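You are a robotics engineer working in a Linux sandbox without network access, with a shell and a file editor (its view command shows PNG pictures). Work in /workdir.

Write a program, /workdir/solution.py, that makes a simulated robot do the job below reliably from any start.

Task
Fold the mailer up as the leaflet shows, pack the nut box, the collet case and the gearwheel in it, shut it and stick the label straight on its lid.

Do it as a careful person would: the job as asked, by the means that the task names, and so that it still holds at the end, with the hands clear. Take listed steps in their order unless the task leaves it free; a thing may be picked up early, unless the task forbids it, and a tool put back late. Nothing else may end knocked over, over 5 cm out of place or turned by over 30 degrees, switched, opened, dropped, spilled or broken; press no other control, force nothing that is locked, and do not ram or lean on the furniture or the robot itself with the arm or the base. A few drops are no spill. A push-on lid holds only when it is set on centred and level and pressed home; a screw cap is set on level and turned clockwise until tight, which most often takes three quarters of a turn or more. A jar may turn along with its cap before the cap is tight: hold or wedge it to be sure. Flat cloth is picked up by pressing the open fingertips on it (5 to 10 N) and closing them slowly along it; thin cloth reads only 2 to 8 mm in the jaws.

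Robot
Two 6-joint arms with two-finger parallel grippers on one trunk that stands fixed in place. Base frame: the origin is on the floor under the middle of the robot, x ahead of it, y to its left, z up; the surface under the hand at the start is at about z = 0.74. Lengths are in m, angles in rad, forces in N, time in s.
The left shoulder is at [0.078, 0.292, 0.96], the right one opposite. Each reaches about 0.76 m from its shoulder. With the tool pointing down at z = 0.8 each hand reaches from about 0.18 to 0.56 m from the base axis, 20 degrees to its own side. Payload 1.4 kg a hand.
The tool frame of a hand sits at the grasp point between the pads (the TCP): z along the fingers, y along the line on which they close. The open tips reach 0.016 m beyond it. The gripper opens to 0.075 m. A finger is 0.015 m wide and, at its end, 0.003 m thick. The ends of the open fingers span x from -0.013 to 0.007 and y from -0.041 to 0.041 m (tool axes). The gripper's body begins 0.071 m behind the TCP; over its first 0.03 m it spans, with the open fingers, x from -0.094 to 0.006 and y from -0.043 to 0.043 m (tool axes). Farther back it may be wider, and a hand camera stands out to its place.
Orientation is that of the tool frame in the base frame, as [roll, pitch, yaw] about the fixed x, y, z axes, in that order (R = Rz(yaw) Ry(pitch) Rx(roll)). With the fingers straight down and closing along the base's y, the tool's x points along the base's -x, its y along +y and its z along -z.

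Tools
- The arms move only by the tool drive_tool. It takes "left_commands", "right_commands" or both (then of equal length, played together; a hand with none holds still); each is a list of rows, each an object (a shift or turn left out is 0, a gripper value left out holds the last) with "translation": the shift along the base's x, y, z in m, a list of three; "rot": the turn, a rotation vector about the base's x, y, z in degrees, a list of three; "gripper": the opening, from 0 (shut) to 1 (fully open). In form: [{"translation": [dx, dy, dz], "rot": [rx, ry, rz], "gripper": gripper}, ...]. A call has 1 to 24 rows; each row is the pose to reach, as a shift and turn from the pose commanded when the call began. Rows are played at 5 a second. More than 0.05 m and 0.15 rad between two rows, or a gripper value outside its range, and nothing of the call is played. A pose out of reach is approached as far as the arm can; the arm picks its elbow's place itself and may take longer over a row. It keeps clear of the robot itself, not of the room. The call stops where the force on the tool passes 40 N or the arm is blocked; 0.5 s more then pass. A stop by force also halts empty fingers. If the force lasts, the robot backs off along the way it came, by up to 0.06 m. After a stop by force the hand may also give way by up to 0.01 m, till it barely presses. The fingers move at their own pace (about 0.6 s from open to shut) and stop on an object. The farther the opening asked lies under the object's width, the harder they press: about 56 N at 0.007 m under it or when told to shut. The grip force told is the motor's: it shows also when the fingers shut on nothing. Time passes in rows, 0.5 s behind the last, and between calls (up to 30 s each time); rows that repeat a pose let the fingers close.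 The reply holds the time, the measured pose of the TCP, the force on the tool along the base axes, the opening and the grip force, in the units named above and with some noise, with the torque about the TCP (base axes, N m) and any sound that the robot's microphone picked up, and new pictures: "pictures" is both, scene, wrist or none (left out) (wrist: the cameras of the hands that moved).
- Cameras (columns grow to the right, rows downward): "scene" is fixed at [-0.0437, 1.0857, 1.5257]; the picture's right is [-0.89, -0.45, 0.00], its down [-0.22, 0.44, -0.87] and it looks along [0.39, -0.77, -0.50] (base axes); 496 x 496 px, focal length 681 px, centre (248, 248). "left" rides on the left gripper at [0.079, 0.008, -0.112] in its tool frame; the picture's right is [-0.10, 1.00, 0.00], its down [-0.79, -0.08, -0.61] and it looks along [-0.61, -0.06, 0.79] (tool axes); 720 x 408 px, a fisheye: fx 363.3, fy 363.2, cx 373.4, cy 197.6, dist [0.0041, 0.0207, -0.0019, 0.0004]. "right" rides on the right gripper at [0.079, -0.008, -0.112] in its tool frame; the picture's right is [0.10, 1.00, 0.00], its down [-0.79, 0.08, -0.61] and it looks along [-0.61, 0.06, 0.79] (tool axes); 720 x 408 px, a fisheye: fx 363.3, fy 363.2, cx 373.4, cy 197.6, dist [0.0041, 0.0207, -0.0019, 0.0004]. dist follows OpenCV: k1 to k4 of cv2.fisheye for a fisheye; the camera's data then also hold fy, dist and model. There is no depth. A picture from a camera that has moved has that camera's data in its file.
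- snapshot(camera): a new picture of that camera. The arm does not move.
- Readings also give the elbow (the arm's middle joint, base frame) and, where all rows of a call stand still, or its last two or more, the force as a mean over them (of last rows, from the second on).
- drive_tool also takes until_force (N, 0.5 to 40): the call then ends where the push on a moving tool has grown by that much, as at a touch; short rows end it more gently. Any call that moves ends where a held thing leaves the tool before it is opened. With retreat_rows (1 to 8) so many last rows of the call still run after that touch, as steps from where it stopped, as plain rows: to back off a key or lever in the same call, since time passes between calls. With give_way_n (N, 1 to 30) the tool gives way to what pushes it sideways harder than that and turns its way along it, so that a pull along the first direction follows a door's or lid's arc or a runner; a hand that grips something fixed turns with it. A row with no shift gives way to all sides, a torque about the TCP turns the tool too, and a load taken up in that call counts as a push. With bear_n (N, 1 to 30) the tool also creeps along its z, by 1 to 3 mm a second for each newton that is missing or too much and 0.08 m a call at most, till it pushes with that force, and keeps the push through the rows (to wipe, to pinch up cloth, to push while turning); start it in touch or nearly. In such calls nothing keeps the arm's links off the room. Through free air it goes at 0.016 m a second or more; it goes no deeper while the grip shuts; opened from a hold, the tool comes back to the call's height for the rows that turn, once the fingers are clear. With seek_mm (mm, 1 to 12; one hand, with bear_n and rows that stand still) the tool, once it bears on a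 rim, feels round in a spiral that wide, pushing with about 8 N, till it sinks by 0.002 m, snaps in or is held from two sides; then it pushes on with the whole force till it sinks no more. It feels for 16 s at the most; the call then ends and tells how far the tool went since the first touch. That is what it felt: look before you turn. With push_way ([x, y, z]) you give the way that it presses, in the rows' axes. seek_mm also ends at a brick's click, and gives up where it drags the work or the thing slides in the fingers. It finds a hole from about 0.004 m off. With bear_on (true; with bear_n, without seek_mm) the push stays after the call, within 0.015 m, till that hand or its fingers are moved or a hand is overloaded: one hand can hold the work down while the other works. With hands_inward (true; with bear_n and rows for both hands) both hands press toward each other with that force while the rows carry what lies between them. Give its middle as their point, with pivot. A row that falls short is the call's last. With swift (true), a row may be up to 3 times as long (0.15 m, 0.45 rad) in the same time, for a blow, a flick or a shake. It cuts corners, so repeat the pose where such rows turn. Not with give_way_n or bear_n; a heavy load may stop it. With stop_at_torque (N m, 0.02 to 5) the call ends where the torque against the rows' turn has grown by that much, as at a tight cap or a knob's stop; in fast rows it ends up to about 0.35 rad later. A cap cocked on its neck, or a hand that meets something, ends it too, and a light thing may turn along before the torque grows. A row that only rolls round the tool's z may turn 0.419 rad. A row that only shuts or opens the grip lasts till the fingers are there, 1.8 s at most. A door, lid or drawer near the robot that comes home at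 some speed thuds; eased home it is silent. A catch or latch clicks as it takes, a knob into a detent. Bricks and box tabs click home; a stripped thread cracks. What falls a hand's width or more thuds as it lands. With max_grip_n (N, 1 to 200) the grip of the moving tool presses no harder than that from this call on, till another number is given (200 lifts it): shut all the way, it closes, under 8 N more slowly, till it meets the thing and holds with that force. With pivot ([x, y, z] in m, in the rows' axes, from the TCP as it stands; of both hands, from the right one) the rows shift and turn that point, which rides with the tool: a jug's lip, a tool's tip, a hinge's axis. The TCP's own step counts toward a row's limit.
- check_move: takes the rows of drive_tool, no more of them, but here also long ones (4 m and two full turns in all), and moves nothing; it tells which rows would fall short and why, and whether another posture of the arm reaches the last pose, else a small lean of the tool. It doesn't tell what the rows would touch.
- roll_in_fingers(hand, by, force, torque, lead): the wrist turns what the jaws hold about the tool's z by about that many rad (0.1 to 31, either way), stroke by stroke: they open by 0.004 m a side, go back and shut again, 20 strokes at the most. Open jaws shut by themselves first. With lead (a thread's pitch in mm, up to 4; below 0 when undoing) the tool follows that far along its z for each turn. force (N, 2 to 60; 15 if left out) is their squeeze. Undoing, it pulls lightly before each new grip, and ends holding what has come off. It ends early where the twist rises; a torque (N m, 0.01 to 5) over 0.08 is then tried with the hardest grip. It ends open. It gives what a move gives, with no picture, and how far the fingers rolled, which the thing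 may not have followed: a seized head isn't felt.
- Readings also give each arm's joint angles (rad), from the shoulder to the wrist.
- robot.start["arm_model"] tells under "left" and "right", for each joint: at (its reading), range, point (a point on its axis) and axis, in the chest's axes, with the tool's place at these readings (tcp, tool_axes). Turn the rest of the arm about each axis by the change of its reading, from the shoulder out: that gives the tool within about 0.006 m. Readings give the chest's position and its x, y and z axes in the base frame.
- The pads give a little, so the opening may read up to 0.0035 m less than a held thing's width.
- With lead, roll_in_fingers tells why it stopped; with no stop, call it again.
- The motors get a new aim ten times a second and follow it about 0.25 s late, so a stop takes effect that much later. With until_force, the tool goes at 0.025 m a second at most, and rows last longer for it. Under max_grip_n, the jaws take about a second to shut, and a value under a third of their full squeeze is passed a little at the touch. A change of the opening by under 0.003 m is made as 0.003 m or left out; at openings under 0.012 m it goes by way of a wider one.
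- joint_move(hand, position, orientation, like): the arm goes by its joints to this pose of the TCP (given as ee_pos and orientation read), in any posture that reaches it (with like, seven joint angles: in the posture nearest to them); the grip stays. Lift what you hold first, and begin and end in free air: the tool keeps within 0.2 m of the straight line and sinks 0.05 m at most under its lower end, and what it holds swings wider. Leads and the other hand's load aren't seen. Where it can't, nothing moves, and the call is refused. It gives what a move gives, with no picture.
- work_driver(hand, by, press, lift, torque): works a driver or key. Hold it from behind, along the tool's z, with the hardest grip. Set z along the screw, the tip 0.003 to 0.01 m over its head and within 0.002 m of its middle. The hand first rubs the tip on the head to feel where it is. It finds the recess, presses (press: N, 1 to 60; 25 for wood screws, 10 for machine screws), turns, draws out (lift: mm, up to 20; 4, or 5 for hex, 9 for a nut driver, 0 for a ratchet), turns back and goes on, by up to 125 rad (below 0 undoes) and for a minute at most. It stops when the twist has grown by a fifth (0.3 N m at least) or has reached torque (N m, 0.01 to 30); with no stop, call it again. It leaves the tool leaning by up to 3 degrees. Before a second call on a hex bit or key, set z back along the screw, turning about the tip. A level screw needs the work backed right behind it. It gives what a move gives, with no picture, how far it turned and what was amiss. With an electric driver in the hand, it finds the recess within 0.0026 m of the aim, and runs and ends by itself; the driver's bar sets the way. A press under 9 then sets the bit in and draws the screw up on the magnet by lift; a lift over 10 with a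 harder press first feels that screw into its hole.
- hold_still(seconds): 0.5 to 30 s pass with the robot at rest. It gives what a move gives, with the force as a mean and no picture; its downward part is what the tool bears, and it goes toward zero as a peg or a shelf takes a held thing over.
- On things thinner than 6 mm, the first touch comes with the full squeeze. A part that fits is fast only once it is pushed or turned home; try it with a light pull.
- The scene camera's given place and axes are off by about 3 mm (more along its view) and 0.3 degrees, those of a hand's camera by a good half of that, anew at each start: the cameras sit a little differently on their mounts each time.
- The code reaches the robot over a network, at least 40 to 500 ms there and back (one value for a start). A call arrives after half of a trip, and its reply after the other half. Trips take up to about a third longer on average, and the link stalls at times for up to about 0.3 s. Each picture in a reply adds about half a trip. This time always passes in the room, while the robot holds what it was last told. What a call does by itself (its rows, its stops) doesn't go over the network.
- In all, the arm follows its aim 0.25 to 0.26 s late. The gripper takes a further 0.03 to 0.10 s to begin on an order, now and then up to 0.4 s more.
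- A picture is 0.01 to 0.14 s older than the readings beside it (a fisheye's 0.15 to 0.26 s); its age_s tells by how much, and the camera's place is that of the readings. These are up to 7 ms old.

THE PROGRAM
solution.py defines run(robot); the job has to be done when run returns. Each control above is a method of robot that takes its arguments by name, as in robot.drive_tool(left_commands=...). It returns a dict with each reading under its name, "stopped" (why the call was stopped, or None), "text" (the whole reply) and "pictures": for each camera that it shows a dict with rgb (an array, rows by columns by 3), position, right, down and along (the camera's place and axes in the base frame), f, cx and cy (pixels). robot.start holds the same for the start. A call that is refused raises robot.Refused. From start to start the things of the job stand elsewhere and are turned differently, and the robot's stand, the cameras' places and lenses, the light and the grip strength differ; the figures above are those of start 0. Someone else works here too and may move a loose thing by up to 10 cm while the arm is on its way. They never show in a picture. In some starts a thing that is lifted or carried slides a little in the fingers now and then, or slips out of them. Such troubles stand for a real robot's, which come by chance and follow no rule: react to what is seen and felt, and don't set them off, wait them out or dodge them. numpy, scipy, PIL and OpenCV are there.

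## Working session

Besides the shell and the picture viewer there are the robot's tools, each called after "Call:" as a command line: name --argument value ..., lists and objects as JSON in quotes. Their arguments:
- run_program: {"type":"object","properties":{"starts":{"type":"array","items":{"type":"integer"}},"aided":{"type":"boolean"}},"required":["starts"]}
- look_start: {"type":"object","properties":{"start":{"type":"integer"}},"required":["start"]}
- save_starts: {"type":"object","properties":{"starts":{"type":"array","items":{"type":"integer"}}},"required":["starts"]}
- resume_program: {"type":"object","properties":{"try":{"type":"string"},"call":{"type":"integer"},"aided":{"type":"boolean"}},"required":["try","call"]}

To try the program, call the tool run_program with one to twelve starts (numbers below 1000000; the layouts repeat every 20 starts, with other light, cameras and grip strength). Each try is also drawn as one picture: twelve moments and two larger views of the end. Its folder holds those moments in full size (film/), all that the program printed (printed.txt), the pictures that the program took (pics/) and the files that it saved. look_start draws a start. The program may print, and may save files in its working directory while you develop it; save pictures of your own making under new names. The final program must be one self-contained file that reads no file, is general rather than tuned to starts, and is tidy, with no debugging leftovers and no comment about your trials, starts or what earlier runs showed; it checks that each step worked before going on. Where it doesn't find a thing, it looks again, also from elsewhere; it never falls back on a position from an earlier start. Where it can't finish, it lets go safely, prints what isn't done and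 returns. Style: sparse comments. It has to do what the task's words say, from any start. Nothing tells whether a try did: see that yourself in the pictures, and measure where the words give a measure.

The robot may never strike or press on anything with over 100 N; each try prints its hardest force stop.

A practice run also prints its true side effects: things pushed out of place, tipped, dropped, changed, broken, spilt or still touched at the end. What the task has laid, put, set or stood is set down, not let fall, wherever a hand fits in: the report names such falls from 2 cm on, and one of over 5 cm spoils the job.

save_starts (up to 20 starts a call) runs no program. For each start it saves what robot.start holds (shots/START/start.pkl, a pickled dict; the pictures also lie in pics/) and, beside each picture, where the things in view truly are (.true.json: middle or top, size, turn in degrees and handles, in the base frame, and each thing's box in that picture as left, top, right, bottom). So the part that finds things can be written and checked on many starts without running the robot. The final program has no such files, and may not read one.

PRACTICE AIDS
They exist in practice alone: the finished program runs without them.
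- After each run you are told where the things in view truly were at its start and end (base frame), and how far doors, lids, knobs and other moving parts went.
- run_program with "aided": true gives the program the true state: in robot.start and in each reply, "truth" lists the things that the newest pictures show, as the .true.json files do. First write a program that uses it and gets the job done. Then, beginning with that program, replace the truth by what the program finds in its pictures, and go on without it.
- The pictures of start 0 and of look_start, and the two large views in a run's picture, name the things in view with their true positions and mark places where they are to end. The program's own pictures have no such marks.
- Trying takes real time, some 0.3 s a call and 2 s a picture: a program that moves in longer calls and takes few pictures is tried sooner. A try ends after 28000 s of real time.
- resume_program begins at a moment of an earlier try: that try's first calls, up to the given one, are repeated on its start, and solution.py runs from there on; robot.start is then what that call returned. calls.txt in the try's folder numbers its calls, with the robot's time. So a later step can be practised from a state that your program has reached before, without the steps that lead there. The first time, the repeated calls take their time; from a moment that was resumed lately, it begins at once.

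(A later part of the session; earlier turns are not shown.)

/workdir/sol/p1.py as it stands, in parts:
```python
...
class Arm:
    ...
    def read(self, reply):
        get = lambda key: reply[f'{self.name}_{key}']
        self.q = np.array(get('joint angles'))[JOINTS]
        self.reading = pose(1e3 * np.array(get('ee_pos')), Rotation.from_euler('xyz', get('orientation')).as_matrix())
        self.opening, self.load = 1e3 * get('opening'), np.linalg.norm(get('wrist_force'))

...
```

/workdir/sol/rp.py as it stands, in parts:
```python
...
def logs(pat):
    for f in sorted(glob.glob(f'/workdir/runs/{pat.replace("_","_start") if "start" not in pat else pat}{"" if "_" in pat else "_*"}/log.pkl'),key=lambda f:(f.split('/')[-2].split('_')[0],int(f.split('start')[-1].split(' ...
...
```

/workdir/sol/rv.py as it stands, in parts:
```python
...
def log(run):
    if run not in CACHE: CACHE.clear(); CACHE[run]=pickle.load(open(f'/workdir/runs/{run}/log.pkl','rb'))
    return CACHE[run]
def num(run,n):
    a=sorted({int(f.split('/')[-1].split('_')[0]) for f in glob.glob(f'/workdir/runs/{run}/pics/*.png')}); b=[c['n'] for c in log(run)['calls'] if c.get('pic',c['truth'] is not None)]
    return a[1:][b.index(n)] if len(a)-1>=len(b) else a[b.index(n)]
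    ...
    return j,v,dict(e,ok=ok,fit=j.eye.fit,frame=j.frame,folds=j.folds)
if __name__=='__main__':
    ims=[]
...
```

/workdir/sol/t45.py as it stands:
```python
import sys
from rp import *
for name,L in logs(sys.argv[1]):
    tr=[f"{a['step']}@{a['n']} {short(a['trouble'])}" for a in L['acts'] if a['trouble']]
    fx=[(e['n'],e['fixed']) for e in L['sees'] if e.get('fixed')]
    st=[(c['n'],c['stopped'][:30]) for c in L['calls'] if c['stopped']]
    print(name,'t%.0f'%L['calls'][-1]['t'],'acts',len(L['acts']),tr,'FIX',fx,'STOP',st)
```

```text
finished t2210 troubles 0

start 45: the program ran to its end; ended at 2010 s after 762 calls; force stops 0; side effects: none; picture: runs/122_start45/film.png
truly, at the start (base frame, m): mailer middle [0.337, 0.044, 0.741], turned -88.0 degrees; nut box middle [0.216, 0.332, 0.748], turned 170.0 degrees; mailer inside top [0.341, 0.044, 0.743], turned -88.0 degrees; collet case middle [0.333, 0.469, 0.748], turned 109.0 degrees; gearwheel middle [0.373, 0.391, 0.748], turned 47.0 degrees; label middle [0.46, -0.18, 0.806], turned -90.0 degrees; mailer right front ear middle [0.257, -0.061, 0.741], turned to -0.0 degrees (shut 90.0, open 0.0); mailer front wall middle [0.253, 0.041, 0.741], turned to 0.0 degrees (shut 90.0, open 0.0); mailer right outer wall middle [0.34, -0.072, 0.741], turned to -0.0 degrees (shut 90.0, open 0.0); mailer right wall top middle [0.341, -0.108, 0.741], turned to -0.0 degrees (shut 90.0, open 0.0); mailer right inner wall middle [0.342, -0.143, 0.741], turned to -0.0 degrees (shut 90.0, open 0.0); mailer left front ear middle [0.252, 0.144, 0.741], turned to -0.0 degrees (shut 90.0, open 0.0); mailer right back ear middle [0.422, -0.057, 0.741], turned to 0.0 degrees (shut 90.0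, open 0.0); mailer back wall middle [0.421, 0.046, 0.741], turned to -0.0 degrees (shut 90.0, open 0.0); leaflet middle [0.534, 0.405, 0.873], turned -90.0 degrees; mailer left outer wall middle [0.334, 0.16, 0.741], turned to -0.0 degrees (shut 90.0, open 0.0)
truly, at the end (base frame, m): label middle [0.377, -0.012, 0.806], turned -84.0 degrees; mailer left wall top middle [0.378, 0.066, 0.807], turned to 89.3 degrees (shut 90.0, open 0.0); mailer right wall top middle [0.38, -0.095, 0.807], turned to 89.6 degrees (shut 90.0, open 0.0); mailer left outer wall middle [0.378, 0.069, 0.774], turned to 89.6 degrees (shut 90.0, open 0.0); mailer right outer wall middle [0.38, -0.098, 0.774], turned to 89.6 degrees (shut 90.0, open 0.0); red gear guard middle [0.24, -0.484, 0.765], turned -90.0 degrees; mailer left inner wall middle [0.378, 0.062, 0.775], turned to 90.0 degrees (shut 90.0, open 0.0); mailer right lid wing middle [0.382, -0.086, 0.78], turned to 91.5 degrees (shut 90.0, open 0.0); mailer right inner wall middle [0.38, -0.091, 0.775], turned to 89.7 degrees (shut 90.0, open 0.0); mailer left lid wing middle [0.379, 0.056, 0.78], turned to 94.7 degrees (shut 90.0, open 0.0); leaflet middle [0.534, 0.405, 0.873], turned -90.0 degrees; mailer lid middle [0.379, -0.014, 0.804], turned to 91.5 degrees (shut 90.0, open 0.0); mailer front wall middle [0.327, -0.015, 0.774], turned to 89.2 degrees (shut 90.0, open 0.0); motor module middle [0.14, -0.481, 0.766], turned -90.0 degrees; mailer tuck flap middle [0.33, -0.015, 0.773], turned to 88.1 degrees (shut 90.0, open 0.0); spindle gear middle [0.35, -0.543, 0.767], turned 0.0 degrees
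truly, parts that move: mailer right front ear turns from 90 (shut) to 0 (open) degrees: -0 at the start, -8.5 to 132.6 on the way, 89.4 at the end; mailer front wall turns from 90 (shut) to 0 (open) degrees: 0 at the start, 0 to 138.9 on the way, 89.2 at the end; mailer right outer wall turns from 90 (shut) to 0 (open) degrees: -0 at the start, -0 to 90.4 on the way, 89.6 at the end; mailer right wall top turns from 90 (shut) to 0 (open) degrees: -0 at the start, -0 to 92.2 on the way, 89.6 at the end; mailer right inner wall turns from 90 (shut) to 0 (open) degrees: -0 at the start, -0 to 154.2 on the way, 89.7 at the end; mailer left front ear turns from 90 (shut) to 0 (open) degrees: -0 at the start, -8.1 to 142.9 on the way, 89.4 at the end; mailer right back ear turns from 90 (shut) to 0 (open) degrees: 0 at the start, -18.9 to 146.4 on the way, 89.4 at the end; mailer back wall turns from 90 (shut) to 0 (open) degrees: -0 at the start, -0 to 144.7 on the way, 91.2 at the end
finished t2010 troubles 0

start 47: the program ran to its end; ended at 1906 s after 750 calls; force stops 0; side effects: none; picture: runs/122_start47/film.png
truly, at the start (base frame, m): mailer middle [0.36, -0.035, 0.741], turned -87.0 degrees; nut box middle [0.326, 0.28, 0.748], turned -58.0 degrees; mailer inside top [0.364, -0.035, 0.743], turned -87.0 degrees; collet case middle [0.344, 0.466, 0.748], turned -45.0 degrees; gearwheel middle [0.241, 0.193, 0.748], turned -93.0 degrees; label middle [0.46, -0.23, 0.806], turned -90.0 degrees; mailer left inner wall middle [0.35, 0.151, 0.741], turned to -0.0 degrees (shut 90.0, open 0.0); mailer left wall top middle [0.352, 0.116, 0.741], turned to -0.0 degrees (shut 90.0, open 0.0); mailer front wall middle [0.276, -0.04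, 0.741], turned to 0.0 degrees (shut 90.0, open 0.0); mailer right front ear middle [0.283, -0.142, 0.741], turned to -0.0 degrees (shut 90.0, open 0.0); leaflet middle [0.534, 0.355, 0.873], turned -90.0 degrees; mailer left outer wall middle [0.354, 0.08, 0.741], turned to -0.0 degrees (shut 90.0, open 0.0); mailer left front ear middle [0.272, 0.063, 0.741], turned to -0.0 degrees (shut 90.0, open 0.0); mailer right outer wall middle [0.366, -0.151, 0.741], turned to -0.0 degrees (shut 90.0, open 0.0); mailer right wall top middle [0.368, -0.187, 0.741], turned to -0.0 degrees (shut 90.0, open 0.0); mailer left back ear middle [0.437, 0.071, 0.741], turned to 0.0 degrees (shut 90.0, open 0.0)
truly, at the end (base frame, m): label middle [0.386, -0.067, 0.806], turned -83.0 degrees; mailer left wall top middle [0.383, 0.013, 0.807], turned to 89.8 degrees (shut 90.0, open 0.0); mailer right wall top middle [0.386, -0.147, 0.807], turned to 89.0 degrees (shut 90.0, open 0.0); mailer left outer wall middle [0.383, 0.016, 0.774], turned to 89.6 degrees (shut 90.0, open 0.0); red gear guard middle [0.24, -0.534, 0.765], turned -90.0 degrees; mailer right outer wall middle [0.386, -0.151, 0.774], turned to 89.6 degrees (shut 90.0, open 0.0); mailer left inner wall middle [0.383, 0.009, 0.775], turned to 89.5 degrees (shut 90.0, open 0.0); mailer left lid wing middle [0.385, 0.004, 0.78], turned to 92.8 degrees (shut 90.0, open 0.0); mailer right lid wing middle [0.387, -0.139, 0.78], turned to 89.1 degrees (shut 90.0, open 0.0); mailer right inner wall middle [0.386, -0.144, 0.775], turned to 90.3 degrees (shut 90.0, open 0.0); leaflet middle [0.534, 0.355, 0.873], turned -90.0 degrees; mailer lid middle [0.384, -0.067, 0.804], turned to 91.5 degrees (shut 90.0, open 0.0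); spindle gear middle [0.35, -0.593, 0.767], turned 0.0 degrees; motor module middle [0.14, -0.531, 0.766], turned -90.0 degrees; mailer front wall middle [0.332, -0.068, 0.774], turned to 89.2 degrees (shut 90.0, open 0.0); mailer tuck flap middle [0.335, -0.068, 0.773], turned to 88.1 degrees (shut 90.0, open 0.0)
truly, parts that move: mailer left inner wall turns from 90 (shut) to 0 (open) degrees: -0 at the start, -0 to 154.4 on the way, 89.5 at the end; mailer left wall top turns from 90 (shut) to 0 (open) degrees: -0 at the start, -0.1 to 90.9 on the way, 89.8 at the end; mailer front wall turns from 90 (shut) to 0 (open) degrees: 0 at the start, 0 to 140.7 on the way, 89.2 at the end; mailer right front ear turns from 90 (shut) to 0 (open) degrees: -0 at the start, -12.4 to 132.5 on the way, 89.4 at the end; mailer left outer wall turns from 90 (shut) to 0 (open) degrees: -0 at the start, -0 to 90.4 on the way, 89.6 at the end; mailer left front ear turns from 90 (shut) to 0 (open) degrees: -0 at the start, -11.9 to 141.5 on the way, 89.4 at the end; mailer right outer wall turns from 90 (shut) to 0 (open) degrees: -0 at the start, -0 to 90.4 on the way, 89.6 at the end; mailer right wall top turns from 90 (shut) to 0 (open) degrees: -0 at the start, -0 to 91.5 on the way, 89 at the end
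finished t1906 troubles 1

start 48: the program ran to its end; ended at 768 s after 257 calls; force stops 0; side effects: spares box is still touched; picture: runs/122_start48/film.png
truly, at the start (base frame, m): mailer middle [0.376, -0.141, 0.741], turned -81.0 degrees; nut box middle [0.44, 0.167, 0.748], turned -107.0 degrees; mailer inside top [0.38, -0.14, 0.743], turned -81.0 degrees; collet case middle [0.338, 0.378, 0.748], turned -127.0 degrees; gearwheel middle [0.311, 0.197, 0.748], turned -37.0 degrees; label middle [0.51, -0.33, 0.806], turned -90.0 degrees; mailer left front ear middle [0.278, -0.053, 0.741], turned to -0.0 degrees (shut 90.0, open 0.0); mailer front wall middle [0.293, -0.154, 0.741], turned to 0.0 degrees (shut 90.0, open 0.0); mailer left outer wall middle [0.357, -0.026, 0.741], turned to -0.0 degrees (shut 90.0, open 0.0); mailer left wall top middle [0.352, 0.009, 0.741], turned to -0.0 degrees (shut 90.0, open 0.0); mailer left inner wall middle [0.346, 0.043, 0.741], turned to -0.0 degrees (shut 90.0, open 0.0); mailer left back ear middle [0.441, -0.027, 0.741], turned to 0.0 degrees (shut 90.0, open 0.0); mailer back wall middle [0.459, -0.128, 0.741], turned to -0.0 degrees (shut 90.0, open 0.0); mailer right front ear middle [0.31, -0.255, 0.741], turned to -0.0 degrees (shut 90.0, open 0.0); mailer right outer wall middle [0.394, -0.255, 0.741], turned to -0.0 degrees (shut 90.0, open 0.0); mailer right back ear middle [0.473, -0.229, 0.741], turned to 0.0 degrees (shut 90.0, open 0.0)
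truly, at the end (base frame, m): mailer middle [0.366, -0.07, 0.741], turned -92.0 degrees; nut box middle [0.442, 0.202, 0.748], turned -72.0 degrees; mailer inside top [0.37, -0.07, 0.743], turned -92.0 degrees; collet case middle [0.338, 0.378, 0.748], turned -127.0 degrees; gearwheel middle [0.292, 0.213, 0.748], turned -48.0 degrees; label middle [0.51, -0.33, 0.806], turned -90.0 degrees; mailer left outer wall middle [0.37, 0.046, 0.742], turned to 0.2 degrees (shut 90.0, open 0.0); mailer left front ear middle [0.313, 0.035, 0.772], turned to -5.3 degrees (shut 90.0, open 0.0); mailer left back ear middle [0.431, 0.03, 0.771], turned to -11.1 degrees (shut 90.0, open 0.0); mailer front wall middle [0.311, -0.068, 0.773], turned to 83.5 degrees (shut 90.0, open 0.0); mailer left wall top middle [0.372, 0.082, 0.742], turned to -0.1 degrees (shut 90.0, open 0.0); mailer back wall middle [0.423, -0.072, 0.774], turned to 79.1 degrees (shut 90.0, open 0.0); mailer left inner wall middle [0.373, 0.117, 0.742], turned to 0.1 degrees (shut 90.0, open 0.0); mailer left lid wing middle [0.441, 0.023, 0.854], turned to 1.2 degrees (shut 90.0, open 0.0); mailer lid middle [0.438, -0.073, 0.855], turned to 0.8 degrees (shut 90.0, open 0.0); mailer right lid wing middle [0.43, -0.168, 0.855], turned to 11.4 degrees (shut 90.0, open 0.0)
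truly, parts that move: mailer left front ear turns from 90 (shut) to 0 (open) degrees: -0 at the start, -16.8 to -0 on the way, -5.3 at the end; mailer front wall turns from 90 (shut) to 0 (open) degrees: 0 at the start, 0 to 142.5 on the way, 83.5 at the end; mailer left outer wall turns from 90 (shut) to 0 (open) degrees: -0 at the start, -0 to 0.8 on the way, 0.2 at the end; mailer left wall top turns from 90 (shut) to 0 (open) degrees: -0 at the start, -0.1 to -0 on the way, -0.1 at the end; mailer left inner wall turns from 90 (shut) to 0 (open) degrees: -0 at the start, -0 to 0.1 on the way, 0.1 at the end; mailer left back ear turns from 90 (shut) to 0 (open) degrees: 0 at the start, -25.4 to 1.4 on the way, -11.1 at the end; mailer back wall turns from 90 (shut) to 0 (open) degrees: -0 at the start, -0 to 147 on the way, 79.1 at the end; mailer right front ear turns from 90 (shut) to 0 (open) degrees: -0 at the start, -16.9 to 25.8 on the way, -2.7 at the end
NOT DONE folding the right back ear in t768 troubles 0

start 50: the program ran to its end; ended at 2041 s after 781 calls; force stops 0; side effects: none; picture: runs/122_start50/film.png
truly, at the start (base frame, m): mailer middle [0.282, 0.015, 0.741], turned -116.0 degrees; nut box middle [0.24, 0.485, 0.748], turned -72.0 degrees; mailer inside top [0.286, 0.013, 0.743], turned -116.0 degrees; collet case middle [0.284, 0.282, 0.748], turned -121.0 degrees; gearwheel middle [0.379, 0.378, 0.748], turned 174.0 degrees; label middle [0.46, -0.23, 0.806], turned -90.0 degrees; mailer back wall middle [0.358, -0.022, 0.741], turned to -0.0 degrees (shut 90.0, open 0.0); mailer right outer wall middle [0.231, -0.089, 0.741], turned to -0.0 degrees (shut 90.0, open 0.0); mailer front wall middle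 [0.207, 0.052, 0.741], turned to 0.0 degrees (shut 90.0, open 0.0); mailer right back ear middle [0.311, -0.114, 0.741], turned to 0.0 degrees (shut 90.0, open 0.0); mailer right front ear middle [0.163, -0.041, 0.741], turned to -0.0 degrees (shut 90.0, open 0.0); mailer right wall top middle [0.215, -0.121, 0.741], turned to -0.0 degrees (shut 90.0, open 0.0); mailer left outer wall middle [0.333, 0.119, 0.741], turned to -0.0 degrees (shut 90.0, open 0.0); mailer left back ear middle [0.402, 0.07, 0.741], turned to 0.0 degrees (shut 90.0, open 0.0); mailer right inner wall middle [0.2, -0.153, 0.741], turned to -0.0 degrees (shut 90.0, open 0.0); mailer lid middle [0.432, -0.059, 0.741], turned to -0.0 degrees (shut 90.0, open 0.0)
truly, at the end (base frame, m): label middle [0.393, -0.059, 0.806], turned -82.0 degrees; mailer right wall top middle [0.394, -0.142, 0.807], turned to 89.7 degrees (shut 90.0, open 0.0); mailer left wall top middle [0.389, 0.018, 0.807], turned to 89.4 degrees (shut 90.0, open 0.0); mailer right outer wall middle [0.394, -0.146, 0.774], turned to 89.6 degrees (shut 90.0, open 0.0); mailer left outer wall middle [0.389, 0.021, 0.774], turned to 89.6 degrees (shut 90.0, open 0.0); mailer right inner wall middle [0.394, -0.139, 0.775], turned to 89.7 degrees (shut 90.0, open 0.0); mailer left inner wall middle [0.389, 0.014, 0.775], turned to 90.0 degrees (shut 90.0, open 0.0); mailer right lid wing middle [0.396, -0.132, 0.78], turned to 94.8 degrees (shut 90.0, open 0.0); red gear guard middle [0.24, -0.534, 0.765], turned -90.0 degrees; leaflet middle [0.536, 0.361, 0.873], turned -88.0 degrees; mailer lid middle [0.392, -0.062, 0.804], turned to 91.5 degrees (shut 90.0, open 0.0); mailer front wall middle [0.34, -0.064, 0.774], turned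 to 89.2 degrees (shut 90.0, open 0.0); mailer tuck flap middle [0.343, -0.064, 0.773], turned to 88.1 degrees (shut 90.0, open 0.0); spindle gear middle [0.35, -0.593, 0.767], turned 0.0 degrees; motor module middle [0.14, -0.531, 0.766], turned -90.0 degrees; mailer back wall middle [0.442, -0.06, 0.774], turned to 91.2 degrees (shut 90.0, open 0.0)
truly, parts that move: mailer back wall turns from 90 (shut) to 0 (open) degrees: -0 at the start, -0 to 143 on the way, 91.2 at the end; mailer right outer wall turns from 90 (shut) to 0 (open) degrees: -0 at the start, -0 to 90.4 on the way, 89.6 at the end; mailer front wall turns from 90 (shut) to 0 (open) degrees: 0 at the start, 0 to 142.4 on the way, 89.2 at the end; mailer right back ear turns from 90 (shut) to 0 (open) degrees: 0 at the start, -14.1 to 149 on the way, 89.4 at the end; mailer right front ear turns from 90 (shut) to 0 (open) degrees: -0 at the start, -16.6 to 133.4 on the way, 89.4 at the end; mailer right wall top turns from 90 (shut) to 0 (open) degrees: -0 at the start, -0 to 91.8 on the way, 89.7 at the end; mailer left outer wall turns from 90 (shut) to 0 (open) degrees: -0 at the start, -0 to 90.4 on the way, 89.6 at the end; mailer left back ear turns from 90 (shut) to 0 (open) degrees: 0 at the start, -14.1 to 141.6 on the way, 89.4 at the end
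finished t2041 troubles 1

start 53: the program ran to its end; ended at 1858 s after 740 calls; force stops 0; side effects: none; picture: runs/122_start53/film.png
truly, at the start (base frame, m): mailer middle [0.369, -0.182, 0.741], turned -73.0 degrees; nut box middle [0.381, 0.227, 0.748], turned -13.0 degrees; mailer inside top [0.373, -0.181, 0.743], turned -73.0 degrees; collet case middle [0.452, 0.144, 0.748], turned 104.0 degrees; gearwheel middle [0.428, 0.311, 0.748], turned -2.0 degrees; label middle [0.56, -0.38, 0.806], turned -90.0 degrees; mailer front wall middle [0.29, -0.207, 0.741], turned to 0.0 degrees (shut 90.0, open 0.0); mailer left inner wall middle [0.314, -0.004, 0.741], turned to -0.0 degrees (shut 90.0, open 0.0); mailer left front ear middle [0.26, -0.109, 0.741], turned to -0.0 degrees (shut 90.0, open 0.0); mailer left outer wall middle [0.335, -0.072, 0.741], turned to -0.0 degrees (shut 90.0, open 0.0); mailer left wall top middle [0.324, -0.037, 0.741], turned to -0.0 degrees (shut 90.0, open 0.0); mailer right front ear middle [0.321, -0.305, 0.741], turned to -0.0 degrees (shut 90.0, open 0.0); mailer back wall middle [0.45, -0.158, 0.741], turned to -0.0 degrees (shut 90.0, open 0.0); mailer left back ear middle [0.418, -0.06, 0.741], turned to 0.0 degrees (shut 90.0, open 0.0); mailer right outer wall middle [0.404, -0.293, 0.741], turned to -0.0 degrees (shut 90.0, open 0.0); mailer right wall top middle [0.414, -0.328, 0.741], turned to -0.0 degrees (shut 90.0, open 0.0)
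truly, at the end (base frame, m): mailer middle [0.381, -0.162, 0.741], turned -89.0 degrees; label middle [0.38, -0.159, 0.806], turned -83.0 degrees; mailer right wall top middle [0.383, -0.242, 0.807], turned to 89.1 degrees (shut 90.0, open 0.0); mailer left wall top middle [0.38, -0.082, 0.807], turned to 89.4 degrees (shut 90.0, open 0.0); mailer left front ear middle [0.351, -0.082, 0.773], turned to 89.4 degrees (shut 90.0, open 0.0); mailer right outer wall middle [0.383, -0.245, 0.774], turned to 89.6 degrees (shut 90.0, open 0.0); mailer left outer wall middle [0.38, -0.078, 0.774], turned to 89.6 degrees (shut 90.0, open 0.0); mailer right lid wing middle [0.384, -0.234, 0.78], turned to 89.3 degrees (shut 90.0, open 0.0); mailer right inner wall middle [0.383, -0.238, 0.775], turned to 90.3 degrees (shut 90.0, open 0.0); mailer left lid wing middle [0.382, -0.09, 0.78], turned to 91.6 degrees (shut 90.0, open 0.0); mailer left inner wall middle [0.38, -0.085, 0.775], turned to 90.0 degrees (shut 90.0, open 0.0); red gear guard middle [0.34, -0.685, 0.765], turned -90.0 degrees; mailer lid middle [0.382, -0.162, 0.804], turned to 91.5 degrees (shut 90.0, open 0.0); mailer front wall middle [0.33, -0.163, 0.774], turned to 89.2 degrees (shut 90.0, open 0.0); mailer tuck flap middle [0.333, -0.163, 0.773], turned to 88.1 degrees (shut 90.0, open 0.0); motor module middle [0.24, -0.681, 0.766], turned -90.0 degrees
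truly, parts that move: mailer front wall turns from 90 (shut) to 0 (open) degrees: 0 at the start, 0 to 141 on the way, 89.2 at the end; mailer left inner wall turns from 90 (shut) to 0 (open) degrees: -0 at the start, -0 to 154.7 on the way, 90 at the end; mailer left front ear turns from 90 (shut) to 0 (open) degrees: -0 at the start, -12.6 to 140.8 on the way, 89.4 at the end; mailer left outer wall turns from 90 (shut) to 0 (open) degrees: -0 at the start, -0 to 90.4 on the way, 89.6 at the end; mailer left wall top turns from 90 (shut) to 0 (open) degrees: -0 at the start, -1.1 to 90.3 on the way, 89.4 at the end; mailer right front ear turns from 90 (shut) to 0 (open) degrees: -0 at the start, -13.2 to 136.1 on the way, 89.4 at the end; mailer back wall turns from 90 (shut) to 0 (open) degrees: -0 at the start, -0 to 143.3 on the way, 91.2 at the end; mailer left back ear turns from 90 (shut) to 0 (open) degrees: 0 at the start, -14.8 to 143.5 on the way, 89.4 at the end
finished t1858 troubles 0

start 54: the program ran to its end; ended at 1870 s after 737 calls; force stops 0; side effects: none; picture: runs/122_start54/film.png
truly, at the start (base frame, m): mailer middle [0.4, -0.088, 0.741], turned -108.0 degrees; nut box middle [0.39, 0.203, 0.748], turned 142.0 degrees; mailer inside top [0.404, -0.09, 0.743], turned -108.0 degrees; collet case middle [0.435, 0.286, 0.748], turned 78.0 degrees; gearwheel middle [0.397, 0.403, 0.748], turned 139.0 degrees; label middle [0.61, -0.28, 0.806], turned -90.0 degrees; mailer front wall middle [0.32, -0.062, 0.741], turned to 0.0 degrees (shut 90.0, open 0.0); mailer right front ear middle [0.289, -0.16, 0.741], turned to -0.0 degrees (shut 90.0, open 0.0); mailer right outer wall middle [0.363, -0.199,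 0.741], turned to -0.0 degrees (shut 90.0, open 0.0); mailer left front ear middle [0.354, 0.035, 0.741], turned to -0.0 degrees (shut 90.0, open 0.0); mailer right wall top middle [0.352, -0.233, 0.741], turned to -0.0 degrees (shut 90.0, open 0.0); mailer back wall middle [0.48, -0.115, 0.741], turned to -0.0 degrees (shut 90.0, open 0.0); mailer left outer wall middle [0.436, 0.022, 0.741], turned to -0.0 degrees (shut 90.0, open 0.0); mailer right back ear middle [0.446, -0.212, 0.741], turned to 0.0 degrees (shut 90.0, open 0.0); mailer right inner wall middle [0.341, -0.266, 0.741], turned to -0.0 degrees (shut 90.0, open 0.0); mailer left wall top middle [0.448, 0.056, 0.741], turned to -0.0 degrees (shut 90.0, open 0.0)
truly, at the end (base frame, m): label middle [0.393, -0.047, 0.806], turned -85.0 degrees; mailer right wall top middle [0.395, -0.13, 0.807], turned to 88.7 degrees (shut 90.0, open 0.0); mailer left wall top middle [0.389, 0.031, 0.807], turned to 89.6 degrees (shut 90.0, open 0.0); mailer right outer wall middle [0.396, -0.133, 0.774], turned to 89.6 degrees (shut 90.0, open 0.0); mailer left outer wall middle [0.388, 0.034, 0.774], turned to 89.6 degrees (shut 90.0, open 0.0); mailer right lid wing middle [0.397, -0.121, 0.78], turned to 90.5 degrees (shut 90.0, open 0.0); mailer right inner wall middle [0.395, -0.126, 0.775], turned to 90.7 degrees (shut 90.0, open 0.0); mailer left inner wall middle [0.389, 0.027, 0.775], turned to 89.8 degrees (shut 90.0, open 0.0); mailer left lid wing middle [0.391, 0.022, 0.78], turned to 92.5 degrees (shut 90.0, open 0.0); mailer lid middle [0.392, -0.049, 0.804], turned to 91.5 degrees (shut 90.0, open 0.0); mailer front wall middle [0.34, -0.052, 0.774], turned to 89.2 degrees (shut 90.0, open 0.0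); mailer tuck flap middle [0.343, -0.051, 0.773], turned to 88.1 degrees (shut 90.0, open 0.0); red gear guard middle [0.39, -0.584, 0.765], turned -90.0 degrees; motor module middle [0.29, -0.581, 0.766], turned -90.0 degrees; mailer back wall middle [0.443, -0.047, 0.774], turned to 91.2 degrees (shut 90.0, open 0.0); leaflet middle [0.63, 0.304, 0.873], turned -88.0 degrees
truly, parts that move: mailer front wall turns from 90 (shut) to 0 (open) degrees: 0 at the start, 0 to 144 on the way, 89.2 at the end; mailer right front ear turns from 90 (shut) to 0 (open) degrees: -0 at the start, -21 to 135.3 on the way, 89.4 at the end; mailer right outer wall turns from 90 (shut) to 0 (open) degrees: -0 at the start, -0 to 90.4 on the way, 89.6 at the end; mailer left front ear turns from 90 (shut) to 0 (open) degrees: -0 at the start, -21 to 141.6 on the way, 89.4 at the end; mailer right wall top turns from 90 (shut) to 0 (open) degrees: -0 at the start, -0 to 91.4 on the way, 88.7 at the end; mailer back wall turns from 90 (shut) to 0 (open) degrees: -0 at the start, -0 to 144.7 on the way, 91.2 at the end; mailer left outer wall turns from 90 (shut) to 0 (open) degrees: -0 at the start, -0 to 90.4 on the way, 89.6 at the end; mailer right back ear turns from 90 (shut) to 0 (open) degrees: 0 at the start, -6.8 to 143.3 on the way, 89.4 at the end
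finished t1870 troubles 1

start 56: the program ran to its end; ended at 2055 s after 807 calls; force stops 0; side effects: none; picture: runs/122_start56/film.png
truly, at the start (base frame, m): mailer middle [0.442, -0.062, 0.741], turned -111.0 degrees; nut box middle [0.468, 0.281, 0.748], turned -126.0 degrees; mailer inside top [0.446, -0.063, 0.743], turned -111.0 degrees; collet case middle [0.407, 0.162, 0.748], turned 119.0 degrees; gearwheel middle [0.429, 0.388, 0.748], turned 144.0 degrees; label middle [0.61, -0.28, 0.806], turned -90.0 degrees; motor module middle [0.29, -0.581, 0.766], turned -90.0 degrees; red gear guard middle [0.39, -0.585, 0.765], turned -90.0 degrees; headstock middle [0.319, -0.675, 0.776], turned -90.0 degrees; mailer right inner wall middle [0.374, -0.236, 0.741], turned to -0.0 degrees (shut 90.0, open 0.0); mailer right wall top middle [0.387, -0.203, 0.741], turned to -0.0 degrees (shut 90.0, open 0.0); spindle gear middle [0.5, -0.643, 0.767], turned 0.0 degrees; mailer right outer wall middle [0.4, -0.17, 0.741], turned to -0.0 degrees (shut 90.0, open 0.0); mailer right front ear middle [0.328, -0.128, 0.741], turned to -0.0 degrees (shut 90.0, open 0.0); mailer right back ear middle [0.482, -0.187, 0.741], turned to 0.0 degrees (shut 90.0, open 0.0); mailer right lid wing middle [0.562, -0.211, 0.741], turned to 0.0 degrees (shut 90.0, open 0.0)
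truly, at the end (base frame, m): label middle [0.389, -0.044, 0.806], turned -86.0 degrees; mailer right wall top middle [0.389, -0.13, 0.807], turned to 89.5 degrees (shut 90.0, open 0.0); mailer left wall top middle [0.39, 0.031, 0.807], turned to 88.9 degrees (shut 90.0, open 0.0); mailer right outer wall middle [0.389, -0.133, 0.774], turned to 89.6 degrees (shut 90.0, open 0.0); mailer left outer wall middle [0.39, 0.034, 0.774], turned to 89.6 degrees (shut 90.0, open 0.0); mailer right inner wall middle [0.389, -0.126, 0.775], turned to 89.9 degrees (shut 90.0, open 0.0); mailer right lid wing middle [0.391, -0.12, 0.78], turned to 92.6 degrees (shut 90.0, open 0.0); mailer left inner wall middle [0.39, 0.027, 0.775], turned to 90.5 degrees (shut 90.0, open 0.0); mailer left lid wing middle [0.391, 0.02, 0.781], turned to 95.3 degrees (shut 90.0, open 0.0); mailer lid middle [0.389, -0.049, 0.804], turned to 91.5 degrees (shut 90.0, open 0.0); mailer front wall middle [0.337, -0.049, 0.774], turned to 89.2 degrees (shut 90.0, open 0.0); mailer tuck flap middle [0.34, -0.049, 0.773], turned to 88.1 degrees (shut 90.0, open 0.0); red gear guard middle [0.39, -0.585, 0.765], turned -90.0 degrees; motor module middle [0.29, -0.581, 0.766], turned -90.0 degrees; mailer back wall middle [0.44, -0.05, 0.774], turned to 91.2 degrees (shut 90.0, open 0.0); leaflet middle [0.684, 0.305, 0.873], turned -90.0 degrees
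truly, parts that move: mailer right inner wall turns from 90 (shut) to 0 (open) degrees: -0 at the start, -0 to 154.2 on the way, 89.9 at the end; mailer right wall top turns from 90 (shut) to 0 (open) degrees: -0 at the start, -0 to 92.1 on the way, 89.5 at the end; mailer right outer wall turns from 90 (shut) to 0 (open) degrees: -0 at the start, -0 to 90.4 on the way, 89.6 at the end; mailer right front ear turns from 90 (shut) to 0 (open) degrees: -0 at the start, -11.2 to 137.6 on the way, 89.4 at the end; mailer right back ear turns from 90 (shut) to 0 (open) degrees: 0 at the start, -9.2 to 144.6 on the way, 89.4 at the end; mailer right lid wing turns from 90 (shut) to 0 (open) degrees: 0 at the start, -1 to 158 on the way, 92.6 at the end; mailer left front ear turns from 90 (shut) to 0 (open) degrees: -0 at the start, -10.6 to 138.6 on the way, 89.4 at the end; mailer left inner wall turns from 90 (shut) to 0 (open) degrees: -0 at the start, -0 to 154.7 on the way, 90.5 at the end
finished t2055 troubles 1

start 57: the program ran to its end; ended at 1908 s after 759 calls; force stops 0; side effects: none; picture: runs/122_start57/film.png
truly, at the start (base frame, m): mailer middle [0.286, -0.083, 0.741], turned -90.0 degrees; nut box middle [0.355, 0.318, 0.748], turned -62.0 degrees; mailer inside top [0.29, -0.084, 0.743], turned -90.0 degrees; collet case middle [0.208, 0.142, 0.748], turned -105.0 degrees; gearwheel middle [0.31, 0.181, 0.748], turned -172.0 degrees; label middle [0.46, -0.33, 0.806], turned -90.0 degrees; mailer back wall middle [0.37, -0.084, 0.741], turned to -0.0 degrees (shut 90.0, open 0.0); mailer right back ear middle [0.368, -0.187, 0.741], turned to 0.0 degrees (shut 90.0, open 0.0); mailer right outer wall middle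 [0.285, -0.199, 0.741], turned to -0.0 degrees (shut 90.0, open 0.0); mailer front wall middle [0.203, -0.083, 0.741], turned to 0.0 degrees (shut 90.0, open 0.0); mailer left back ear middle [0.369, 0.019, 0.741], turned to 0.0 degrees (shut 90.0, open 0.0); mailer left outer wall middle [0.287, 0.033, 0.741], turned to -0.0 degrees (shut 90.0, open 0.0); mailer lid middle [0.453, -0.085, 0.741], turned to -0.0 degrees (shut 90.0, open 0.0); mailer right wall top middle [0.285, -0.235, 0.741], turned to -0.0 degrees (shut 90.0, open 0.0); mailer right front ear middle [0.203, -0.186, 0.741], turned to -0.0 degrees (shut 90.0, open 0.0); mailer right lid wing middle [0.452, -0.18, 0.741], turned to 0.0 degrees (shut 90.0, open 0.0)
truly, at the end (base frame, m): mailer middle [0.382, -0.161, 0.741], turned -88.0 degrees; label middle [0.38, -0.158, 0.806], turned -84.0 degrees; mailer left wall top middle [0.38, -0.08, 0.807], turned to 89.2 degrees (shut 90.0, open 0.0); mailer right wall top middle [0.385, -0.241, 0.807], turned to 89.1 degrees (shut 90.0, open 0.0); mailer left front ear middle [0.351, -0.081, 0.773], turned to 89.4 degrees (shut 90.0, open 0.0); mailer left outer wall middle [0.38, -0.077, 0.774], turned to 89.6 degrees (shut 90.0, open 0.0); mailer right outer wall middle [0.385, -0.244, 0.774], turned to 89.6 degrees (shut 90.0, open 0.0); mailer left inner wall middle [0.38, -0.084, 0.775], turned to 90.1 degrees (shut 90.0, open 0.0); mailer left lid wing middle [0.382, -0.09, 0.78], turned to 92.5 degrees (shut 90.0, open 0.0); mailer right lid wing middle [0.386, -0.233, 0.78], turned to 89.2 degrees (shut 90.0, open 0.0); mailer right inner wall middle [0.385, -0.237, 0.775], turned to 90.3 degrees (shut 90.0, open 0.0); red gear guard middle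 [0.24, -0.635, 0.765], turned -90.0 degrees; leaflet middle [0.525, 0.258, 0.873], turned -94.0 degrees; mailer lid middle [0.383, -0.161, 0.804], turned to 91.5 degrees (shut 90.0, open 0.0); mailer front wall middle [0.33, -0.162, 0.774], turned to 89.2 degrees (shut 90.0, open 0.0); mailer tuck flap middle [0.333, -0.162, 0.773], turned to 88.1 degrees (shut 90.0, open 0.0)
truly, parts that move: mailer back wall turns from 90 (shut) to 0 (open) degrees: -0 at the start, -0 to 144.1 on the way, 91.2 at the end; mailer right back ear turns from 90 (shut) to 0 (open) degrees: 0 at the start, -17 to 145.4 on the way, 89.4 at the end; mailer right outer wall turns from 90 (shut) to 0 (open) degrees: -0 at the start, -0 to 90.4 on the way, 89.6 at the end; mailer front wall turns from 90 (shut) to 0 (open) degrees: 0 at the start, 0 to 145.8 on the way, 89.2 at the end; mailer left back ear turns from 90 (shut) to 0 (open) degrees: 0 at the start, -17 to 147.8 on the way, 89.4 at the end; mailer left outer wall turns from 90 (shut) to 0 (open) degrees: -0 at the start, -0 to 90.4 on the way, 89.6 at the end; mailer lid turns from 90 (shut) to 0 (open) degrees: -0 at the start, -3.2 to 91.5 on the way, 91.5 at the end; mailer right wall top turns from 90 (shut) to 0 (open) degrees: -0 at the start, -0 to 91.3 on the way, 89.1 at the end
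finished t1908 troubles 0

start 59: the program ran to its end; ended at 1971 s after 704 calls; force stops 0; side effects: none; picture: runs/122_start59/film.png
truly, at the start (base frame, m): mailer middle [0.408, -0.125, 0.741], turned -93.0 degrees; nut box middle [0.47, 0.229, 0.748], turned -7.0 degrees; mailer inside top [0.412, -0.125, 0.743], turned -93.0 degrees; collet case middle [0.367, 0.186, 0.748], turned -90.0 degrees; gearwheel middle [0.328, 0.327, 0.748], turned 47.0 degrees; label middle [0.56, -0.33, 0.806], turned -90.0 degrees; mailer front wall middle [0.324, -0.121, 0.741], turned to 0.0 degrees (shut 90.0, open 0.0); mailer right front ear middle [0.32, -0.223, 0.741], turned to -0.0 degrees (shut 90.0, open 0.0); mailer left front ear middle [0.331, -0.018, 0.741], turned to -0.0 degrees (shut 90.0, open 0.0); mailer right outer wall middle [0.401, -0.241, 0.741], turned to -0.0 degrees (shut 90.0, open 0.0); mailer left inner wall middle [0.418, 0.061, 0.741], turned to -0.0 degrees (shut 90.0, open 0.0); mailer right wall top middle [0.399, -0.277, 0.741], turned to -0.0 degrees (shut 90.0, open 0.0); mailer left outer wall middle [0.414, -0.009, 0.741], turned to -0.0 degrees (shut 90.0, open 0.0); mailer left wall top middle [0.416, 0.026, 0.741], turned to -0.0 degrees (shut 90.0, open 0.0); mailer back wall middle [0.492, -0.13, 0.741], turned to -0.0 degrees (shut 90.0, open 0.0); mailer right inner wall middle [0.397, -0.312, 0.741], turned to -0.0 degrees (shut 90.0, open 0.0)
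truly, at the end (base frame, m): label middle [0.389, -0.108, 0.806], turned -84.0 degrees; mailer right wall top middle [0.393, -0.191, 0.807], turned to 88.9 degrees (shut 90.0, open 0.0); mailer left wall top middle [0.386, -0.031, 0.807], turned to 88.2 degrees (shut 90.0, open 0.0); mailer right outer wall middle [0.393, -0.195, 0.774], turned to 89.6 degrees (shut 90.0, open 0.0); mailer left outer wall middle [0.386, -0.028, 0.774], turned to 89.6 degrees (shut 90.0, open 0.0); mailer right lid wing middle [0.394, -0.183, 0.78], turned to 89.7 degrees (shut 90.0, open 0.0); mailer right inner wall middle [0.392, -0.188, 0.775], turned to 90.4 degrees (shut 90.0, open 0.0); mailer left lid wing middle [0.388, -0.04, 0.78], turned to 91.2 degrees (shut 90.0, open 0.0); mailer left inner wall middle [0.386, -0.035, 0.775], turned to 91.1 degrees (shut 90.0, open 0.0); red gear guard middle [0.34, -0.634, 0.765], turned -90.0 degrees; mailer lid middle [0.39, -0.111, 0.804], turned to 91.5 degrees (shut 90.0, open 0.0); mailer front wall middle [0.338, -0.113, 0.774], turned to 89.2 degrees (shut 90.0, open 0.0); mailer tuck flap middle [0.341, -0.113, 0.773], turned to 88.1 degrees (shut 90.0, open 0.0); motor module middle [0.24, -0.631, 0.766], turned -90.0 degrees; mailer back wall middle [0.44, -0.109, 0.774], turned to 91.2 degrees (shut 90.0, open 0.0); leaflet middle [0.634, 0.255, 0.873], turned -90.0 degrees
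truly, parts that move: mailer front wall turns from 90 (shut) to 0 (open) degrees: 0 at the start, 0 to 143.6 on the way, 89.2 at the end; mailer right front ear turns from 90 (shut) to 0 (open) degrees: -0 at the start, -19.8 to 137 on the way, 89.4 at the end; mailer left front ear turns from 90 (shut) to 0 (open) degrees: -0 at the start, -19.8 to 143.5 on the way, 89.4 at the end; mailer right outer wall turns from 90 (shut) to 0 (open) degrees: -0 at the start, -0 to 90.4 on the way, 89.6 at the end; mailer left inner wall turns from 90 (shut) to 0 (open) degrees: -0 at the start, -0 to 154.4 on the way, 91.1 at the end; mailer right wall top turns from 90 (shut) to 0 (open) degrees: -0 at the start, -0 to 91.3 on the way, 88.9 at the end; mailer left outer wall turns from 90 (shut) to 0 (open) degrees: -0 at the start, -0 to 90.4 on the way, 89.6 at the end; mailer left wall top turns from 90 (shut) to 0 (open) degrees: -0 at the start, -0.1 to 90.2 on the way, 88.2 at the end
finished t1971 troubles 0
```

```bash
cd /workdir/sol; export OMP_NUM_THREADS=1 OPENBLAS_NUM_THREADS=1; python3 t45.py 122 | sed 's/STOP.*//'; python3 rp.py 122_48 a; python3 rp.py 122_48 S 140 260; python3 - <<'E'
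import sys,json,glob
from rp import *
for pat in('121','122'):
  for name,L in logs(pat):
    o=[]
    for c in L['calls']:
        for t in c['truth'] or []:
            if t['name']=='leaflet':
                s=(round(1e3*t['centre'][0]),round(1e3*t['centre'][1]),round(t['yaw']))
                if not o or max(abs(a-b) for a,b in zip(s,o[-1][1]))>2: o.append([c['n'],s,c['n']])
                else: o[-1][2]=c['n']
    lab=[t for c in L['calls'] for t in c['truth'] or [] if t['name']=='label'][0]['centre']
    print(name,[round(1e3*x) for x in lab[:2]],' '.join(f'{a}-{b}:{s}' for a,s,b in o))
E
```

```text
122_start40 t1847 acts 35 ['10@450 the nut box has been moved @pack:1779.pick:1372 n461'] FIX [] 
122_start41 t1875 acts 35 [] FIX [] 
122_start42 t2210 acts 37 [] FIX [] 
122_start45 t2010 acts 35 [] FIX [] 
122_start47 t1906 acts 36 ['1@32 the gearwheel is no longer there @park:1418.pick:1369 n40'] FIX [] 
122_start48 t768 acts 13 [] FIX [] 
122_start50 t2041 acts 36 ['10@491 the nut box is no longer there @pack:1779.pick:1369 n516'] FIX [] 
122_start53 t1858 acts 33 [] FIX [] 
122_start54 t1870 acts 35 ['10@450 right hand out of reach,..ure; short by 0.0 m and 0.052 rad) @pack:1766.release:1051 n452'] FIX [] 
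122_start56 t2055 acts 35 ['2@33 the mailer cannot be brought to its place @raise_front:1508.bring_to:1444 n107'] FIX [] 
122_start57 t1908 acts 35 [] FIX [] 
122_start59 t1971 acts 34 [] FIX [] 
== 122_start48 NOT DONE folding the right back ear in t768
0@0  | 1@19  | 1@32  | 2@46 front11^28 Rfe10^26 | 2@76 Lfe-5 front85^142 Rfe-3 | 3@96 Rw12^28 | 3@133 back41^81 Rw1 | 3@160 Lbe-11 back145 Rbe-19^-9 Rw11 | 4@180 back80 Rbe25 | 4@213  | 4@224  | 4@235  | 4@246 
== 122_start48 NOT DONE folding the right back ear in t768
22 n158r 0.87 (6,9,3) ; n160r 0.87 (6,8,2) ; n180r 0.85 (7,9,2) Lbe -3/-11; n196r 0.89 (5,12,2) Rbe -3/-11; n213r 0.92 (5,12,2) Lbe -4/-11; n224r 0.92 (5,11,2) Lbe -4/-11; n235r 0.91 (5,11,2) Lbe -4/-11; n246r 0.92 (5,11,2) Lbe -4/-11; n257r 0.92 (5,11,2) Lbe -4/-11
121_start22 [460, -380] 1-131:(498, 211, -91) 373-779:(516, 218, -87)
121_start23 [510, -280] 1-669:(585, 304, -89)
121_start24 [510, -330] 22-759:(584, 262, -91)
121_start25 [460, -180] 6-751:(534, 405, -90)
121_start26 [610, -280] 21-694:(666, 301, -89)
121_start8 [510, -330] 1-748:(584, 255, -90)
121_start29 [560, -280] 32-684:(634, 293, -91)
121_start31 [560, -330] 21-679:(621, 254, -89)
121_start32 [510, -180] 21-754:(584, 405, -90)
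121_start35 [510, -330] 40-802:(560, 258, -90)
121_start37 [460, -330] 1-67:(516, 251, -96) 520-725:(519, 252, -95)
121_start38 [510, -330] 22-742:(576, 256, -92)
122_start40 [610, -280] 458-725:(632, 309, -88)
122_start41 [510, -330] 21-690:(589, 254, -92)
122_start42 [460, -380] 6-36:(498, 211, -91) 536-776:(520, 256, -91)
122_start45 [460, -180] 1-699:(534, 405, -90)
122_start47 [460, -230] 1-693:(534, 355, -90)
122_start48 [510, -330] 21-46:(584, 255, -90)
122_start50 [460, -230] 22-726:(536, 361, -88)
122_start53 [560, -380] 489-726:(638, 207, -87)
122_start54 [610, -280] 22-734:(630, 304, -88)
122_start56 [610, -280] 22-791:(684, 305, -90)
122_start57 [460, -330] 6-49:(516, 251, -96) 486-704:(525, 258, -94)
122_start59 [560, -330] 21-650:(634, 255, -90)
```

```bash
cd /workdir/sol; export OMP_NUM_THREADS=1 OPENBLAS_NUM_THREADS=1; cat > t54.py <<'E'
# when does the leaflet move, by the scene pictures
import sys
src=open('rv.py').read(); exec(src[:src.index("if __name__")])
for run in sys.argv[1:]:
    run=run.replace('_','_start'); L=log(run); ref=cv2.imread(f'/workdir/runs/{run}/pics/000_scene.png',0); o=[]
    M=np.zeros_like(ref); M[:, :200]=(cv2.blur(ref,(25,25))[:, :200]>110)*255
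    p0=cv2.goodFeaturesToTrack(ref,60,0.05,6,mask=M)
    for c in L['calls']:
        if not c['pic']: continue
        f=f'/workdir/runs/{run}/pics/{num(run,c["n"]):03d}_scene.png'
        im=cv2.imread(f,0) if glob.glob(f) else None
        if im is None: continue
        p,st,_=cv2.calcOpticalFlowPyrLK(ref,im,p0,None,winSize=(31,31),maxLevel=3); d=np.median((p-p0)[st[:,0]>0,0],0)
        if not o or np.abs(d-o[-1][1]).max()>0.7: o.append([c['n'],d,c['n'],c['where'][:1]])
        else: o[-1][2]=c['n']
    print(run,*[f'{a}-{b}:{d}{w}' for a,d,b,w in o])
E
python3 t54.py 122_42 121_22 122_57 121_37 122_45 122_47 122_50; python3 rp.py 122_42 a 0 5
```

```text
122_start42 94-105:[14.9 -7.7]['raise_front:1512'] 126-126:[24.3 -7.4]['raise_front:1522'] 161-161:[14.9 -3.3]['raise_back:1561'] 185-185:[22.8 -8.9]['raise_back:1556'] 209-209:[21.5 -7. ]['raise_back:1554'] 242-335:[17.  -5.4]['fold_ear:1661'] 401-401:[11.1 -4.7]['fold_ear:1661'] 414-414:[12.  -4.7]['fold_ear:1661'] 429-429:[ 20.8 -10. ]['fold_side:1691'] 455-455:[12.8 -4.7]['fold_side:1695'] 469-469:[20.1 -4.7]['fold_side:1698'] 484-484:[19.9 -8.3]['fold_side:1701'] 666-666:[ 16.8 -10. ]['fold_flap:1826'] 697-697:[ 19.9 -13.5]['fold_wing:1846'] 730-730:[19.9 -8.9]['fold_wing:1846'] 759-828:[14.9 -4.6]['shut_lid:1860']
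121_start22 78-89:[-0.  -0.1]['raise_front:1505'] 111-111:[55.5 -9.9]['raise_front:1515'] 146-146:[ 0.2 14.4]['raise_back:1554'] 169-169:[61.2 -0.1]['raise_back:1549'] 193-193:[49.7 -1.4]['raise_back:1547'] 227-318:[46.7 -3.7]['fold_ear:1654'] 385-400:[52.3 -5.5]['fold_ear:1654'] 413-413:[52.  -4.5]['fold_ear:1654'] 428-428:[58.5 -4.9]['fold_side:1684'] 453-453:[47.4 -3.3]['fold_side:1688'] 467-467:[66.  -2.4]['fold_side:1691'] 482-482:[57.9 -2.9]['fold_side:1694'] 515-515:[71.5 -1. ][] 651-651:[53.2 -9.2]['fold_flap:1814'] 684-684:[59.1 -4.3]['fold_wing:1834'] 716-716:[59.4 -2.8]['fold_wing:1834'] 745-745:[42.7 -1.5]['shut_lid:1848'] 756-760:[21.5 -0.9]['stick_label:1908'] 763-764:[54.  11.5]['stick_label:1910'] 765-765:[54.2 12.3]['stick_label:1910'] 766-766:[54.3 11.5]['stick_label:1910'] 767-767:[71.9  0. ]['stick_label:1910'] 768-768:[48.9  0. ]['stick_label:1910'] 769-769:[48.7 -1.2]['stick_label:1910'] 770-771:[47.6 -1.2]['stick_label:1910'] 773-773:[48.6 -1. ]['stick_label:1910'] 774-774:[57.1 -1.5]['stick_label:1910'] 775-780:[45.7 -2.2]['stick_label:1910'] 781-781:[55.3 -1.6]['stick_label:1910'] 814-814:[42.7 -1.6]['shut_lid:1848']
122_start57 61-175:[-0.2  0.1]['raise_front:1512'] 208-752:[-6.5  2.3]['fold_ear:1661']
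121_start37 79-79:[-27.1  -8.1]['raise_front:1505'] 90-90:[-25.2  -8.5]['raise_front:1507'] 113-113:[-44.5 -14. ]['raise_front:1515'] 147-147:[-20.8  -0.6]['raise_back:1554'] 170-170:[-39.1 -25.9]['raise_back:1549'] 195-195:[-19.6 -36.8]['raise_back:1547'] 228-228:[ -1.8 -52.9]['fold_ear:1654'] 239-239:[ -4.8 -42. ]['fold_ear:1654'] 267-267:[ -1.9 -57.8]['fold_side:1684'] 289-289:[ -1.8 -51. ]['fold_side:1688'] 303-303:[ -4.9 -54.3]['fold_side:1691'] 317-317:[ -1.8 -58.5]['fold_side:1694'] 388-388:[-12.5  -3.5]['fold_ear:1654'] 401-401:[-14.5  -5.8]['fold_ear:1654'] 416-416:[-54.7 -20.8]['fold_side:1684'] 443-443:[-30.9 -18.1]['fold_side:1688'] 457-457:[-50.9 -36.5]['fold_side:1691'] 471-471:[-51.1 -32.1]['fold_side:1694'] 524-524:[ 0.4 -1.5][] 613-613:[-64.4 -23.7]['fold_flap:1814'] 644-644:[-40.5 -13.4]['fold_wing:1834'] 677-677:[-50.8 -24.3]['fold_wing:1834'] 705-705:[-12.8  -9.6]['shut_lid:1848'] 716-720:[26.6 11.7]['stick_label:1908'] 723-723:[ 84.4 -19.7]['stick_label:1910'] 724-724:[ 81.7 -25.6]['stick_label:1910'] 725-725:[ 94.4 -20.5]['stick_label:1910'] 729-729:[-54.5 -37.6]['stick_label:1910'] 730-730:[-19.4  -4.2]['stick_label:1910'] 731-731:[-11.3  -1.3]['stick_label:1910'] 732-733:[ 0.3 -1. ]['stick_label:1910'] 735-735:[-4.7 -1.2]['stick_label:1910'] 736-736:[-27.1 -13.2]['stick_label:1910'] 737-742:[-14.2 -13.3]['stick_label:1910'] 743-743:[-27.8 -14.8]['stick_label:1910'] 776-776:[-16.4  -7.9]['shut_lid:1848']
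122_start45 59-69:[ 34.2 -21.2]['raise_front:1512'] 91-125:[ 35.4 -21.4]['raise_front:1522'] 150-176:[ 37.1 -23.3]['raise_back:1556'] 208-221:[ 31.5 -21.1]['fold_ear:1661'] 249-249:[ 32.3 -21.4]['fold_side:1691'] 269-297:[ 32.3 -20.7]['fold_side:1695'] 361-361:[ 37.1 -22.9]['fold_ear:1661'] 372-372:[ 37.2 -24.1]['fold_ear:1661'] 386-386:[ 35.  -21.6]['fold_side:1691'] 411-439:[ 37.2 -24.2]['fold_side:1695'] 590-590:[ 34.3 -19.7]['fold_flap:1826'] 622-651:[ 36.9 -23.2]['fold_wing:1846'] 680-755:[ 37.2 -24.5]['shut_lid:1860']
122_start47 41-743:[ 0. -0.][]
122_start50 78-774:[ 0. -0.]['raise_front:1512']
== 122_start42 finished t2210
0@0  | 1@22  | 2@36 front11^29 Rfe26 | 2@111 front86^144 Rfe-7 Lfe-9 | 3@131 Rw14^33 | 3@167 back40^81 Rw0 | 3@195 back142 Rbe-10 Rw16 | 4@214 back75 Rbe144 | 5@248 Rbe85 front81 Rfe134
```

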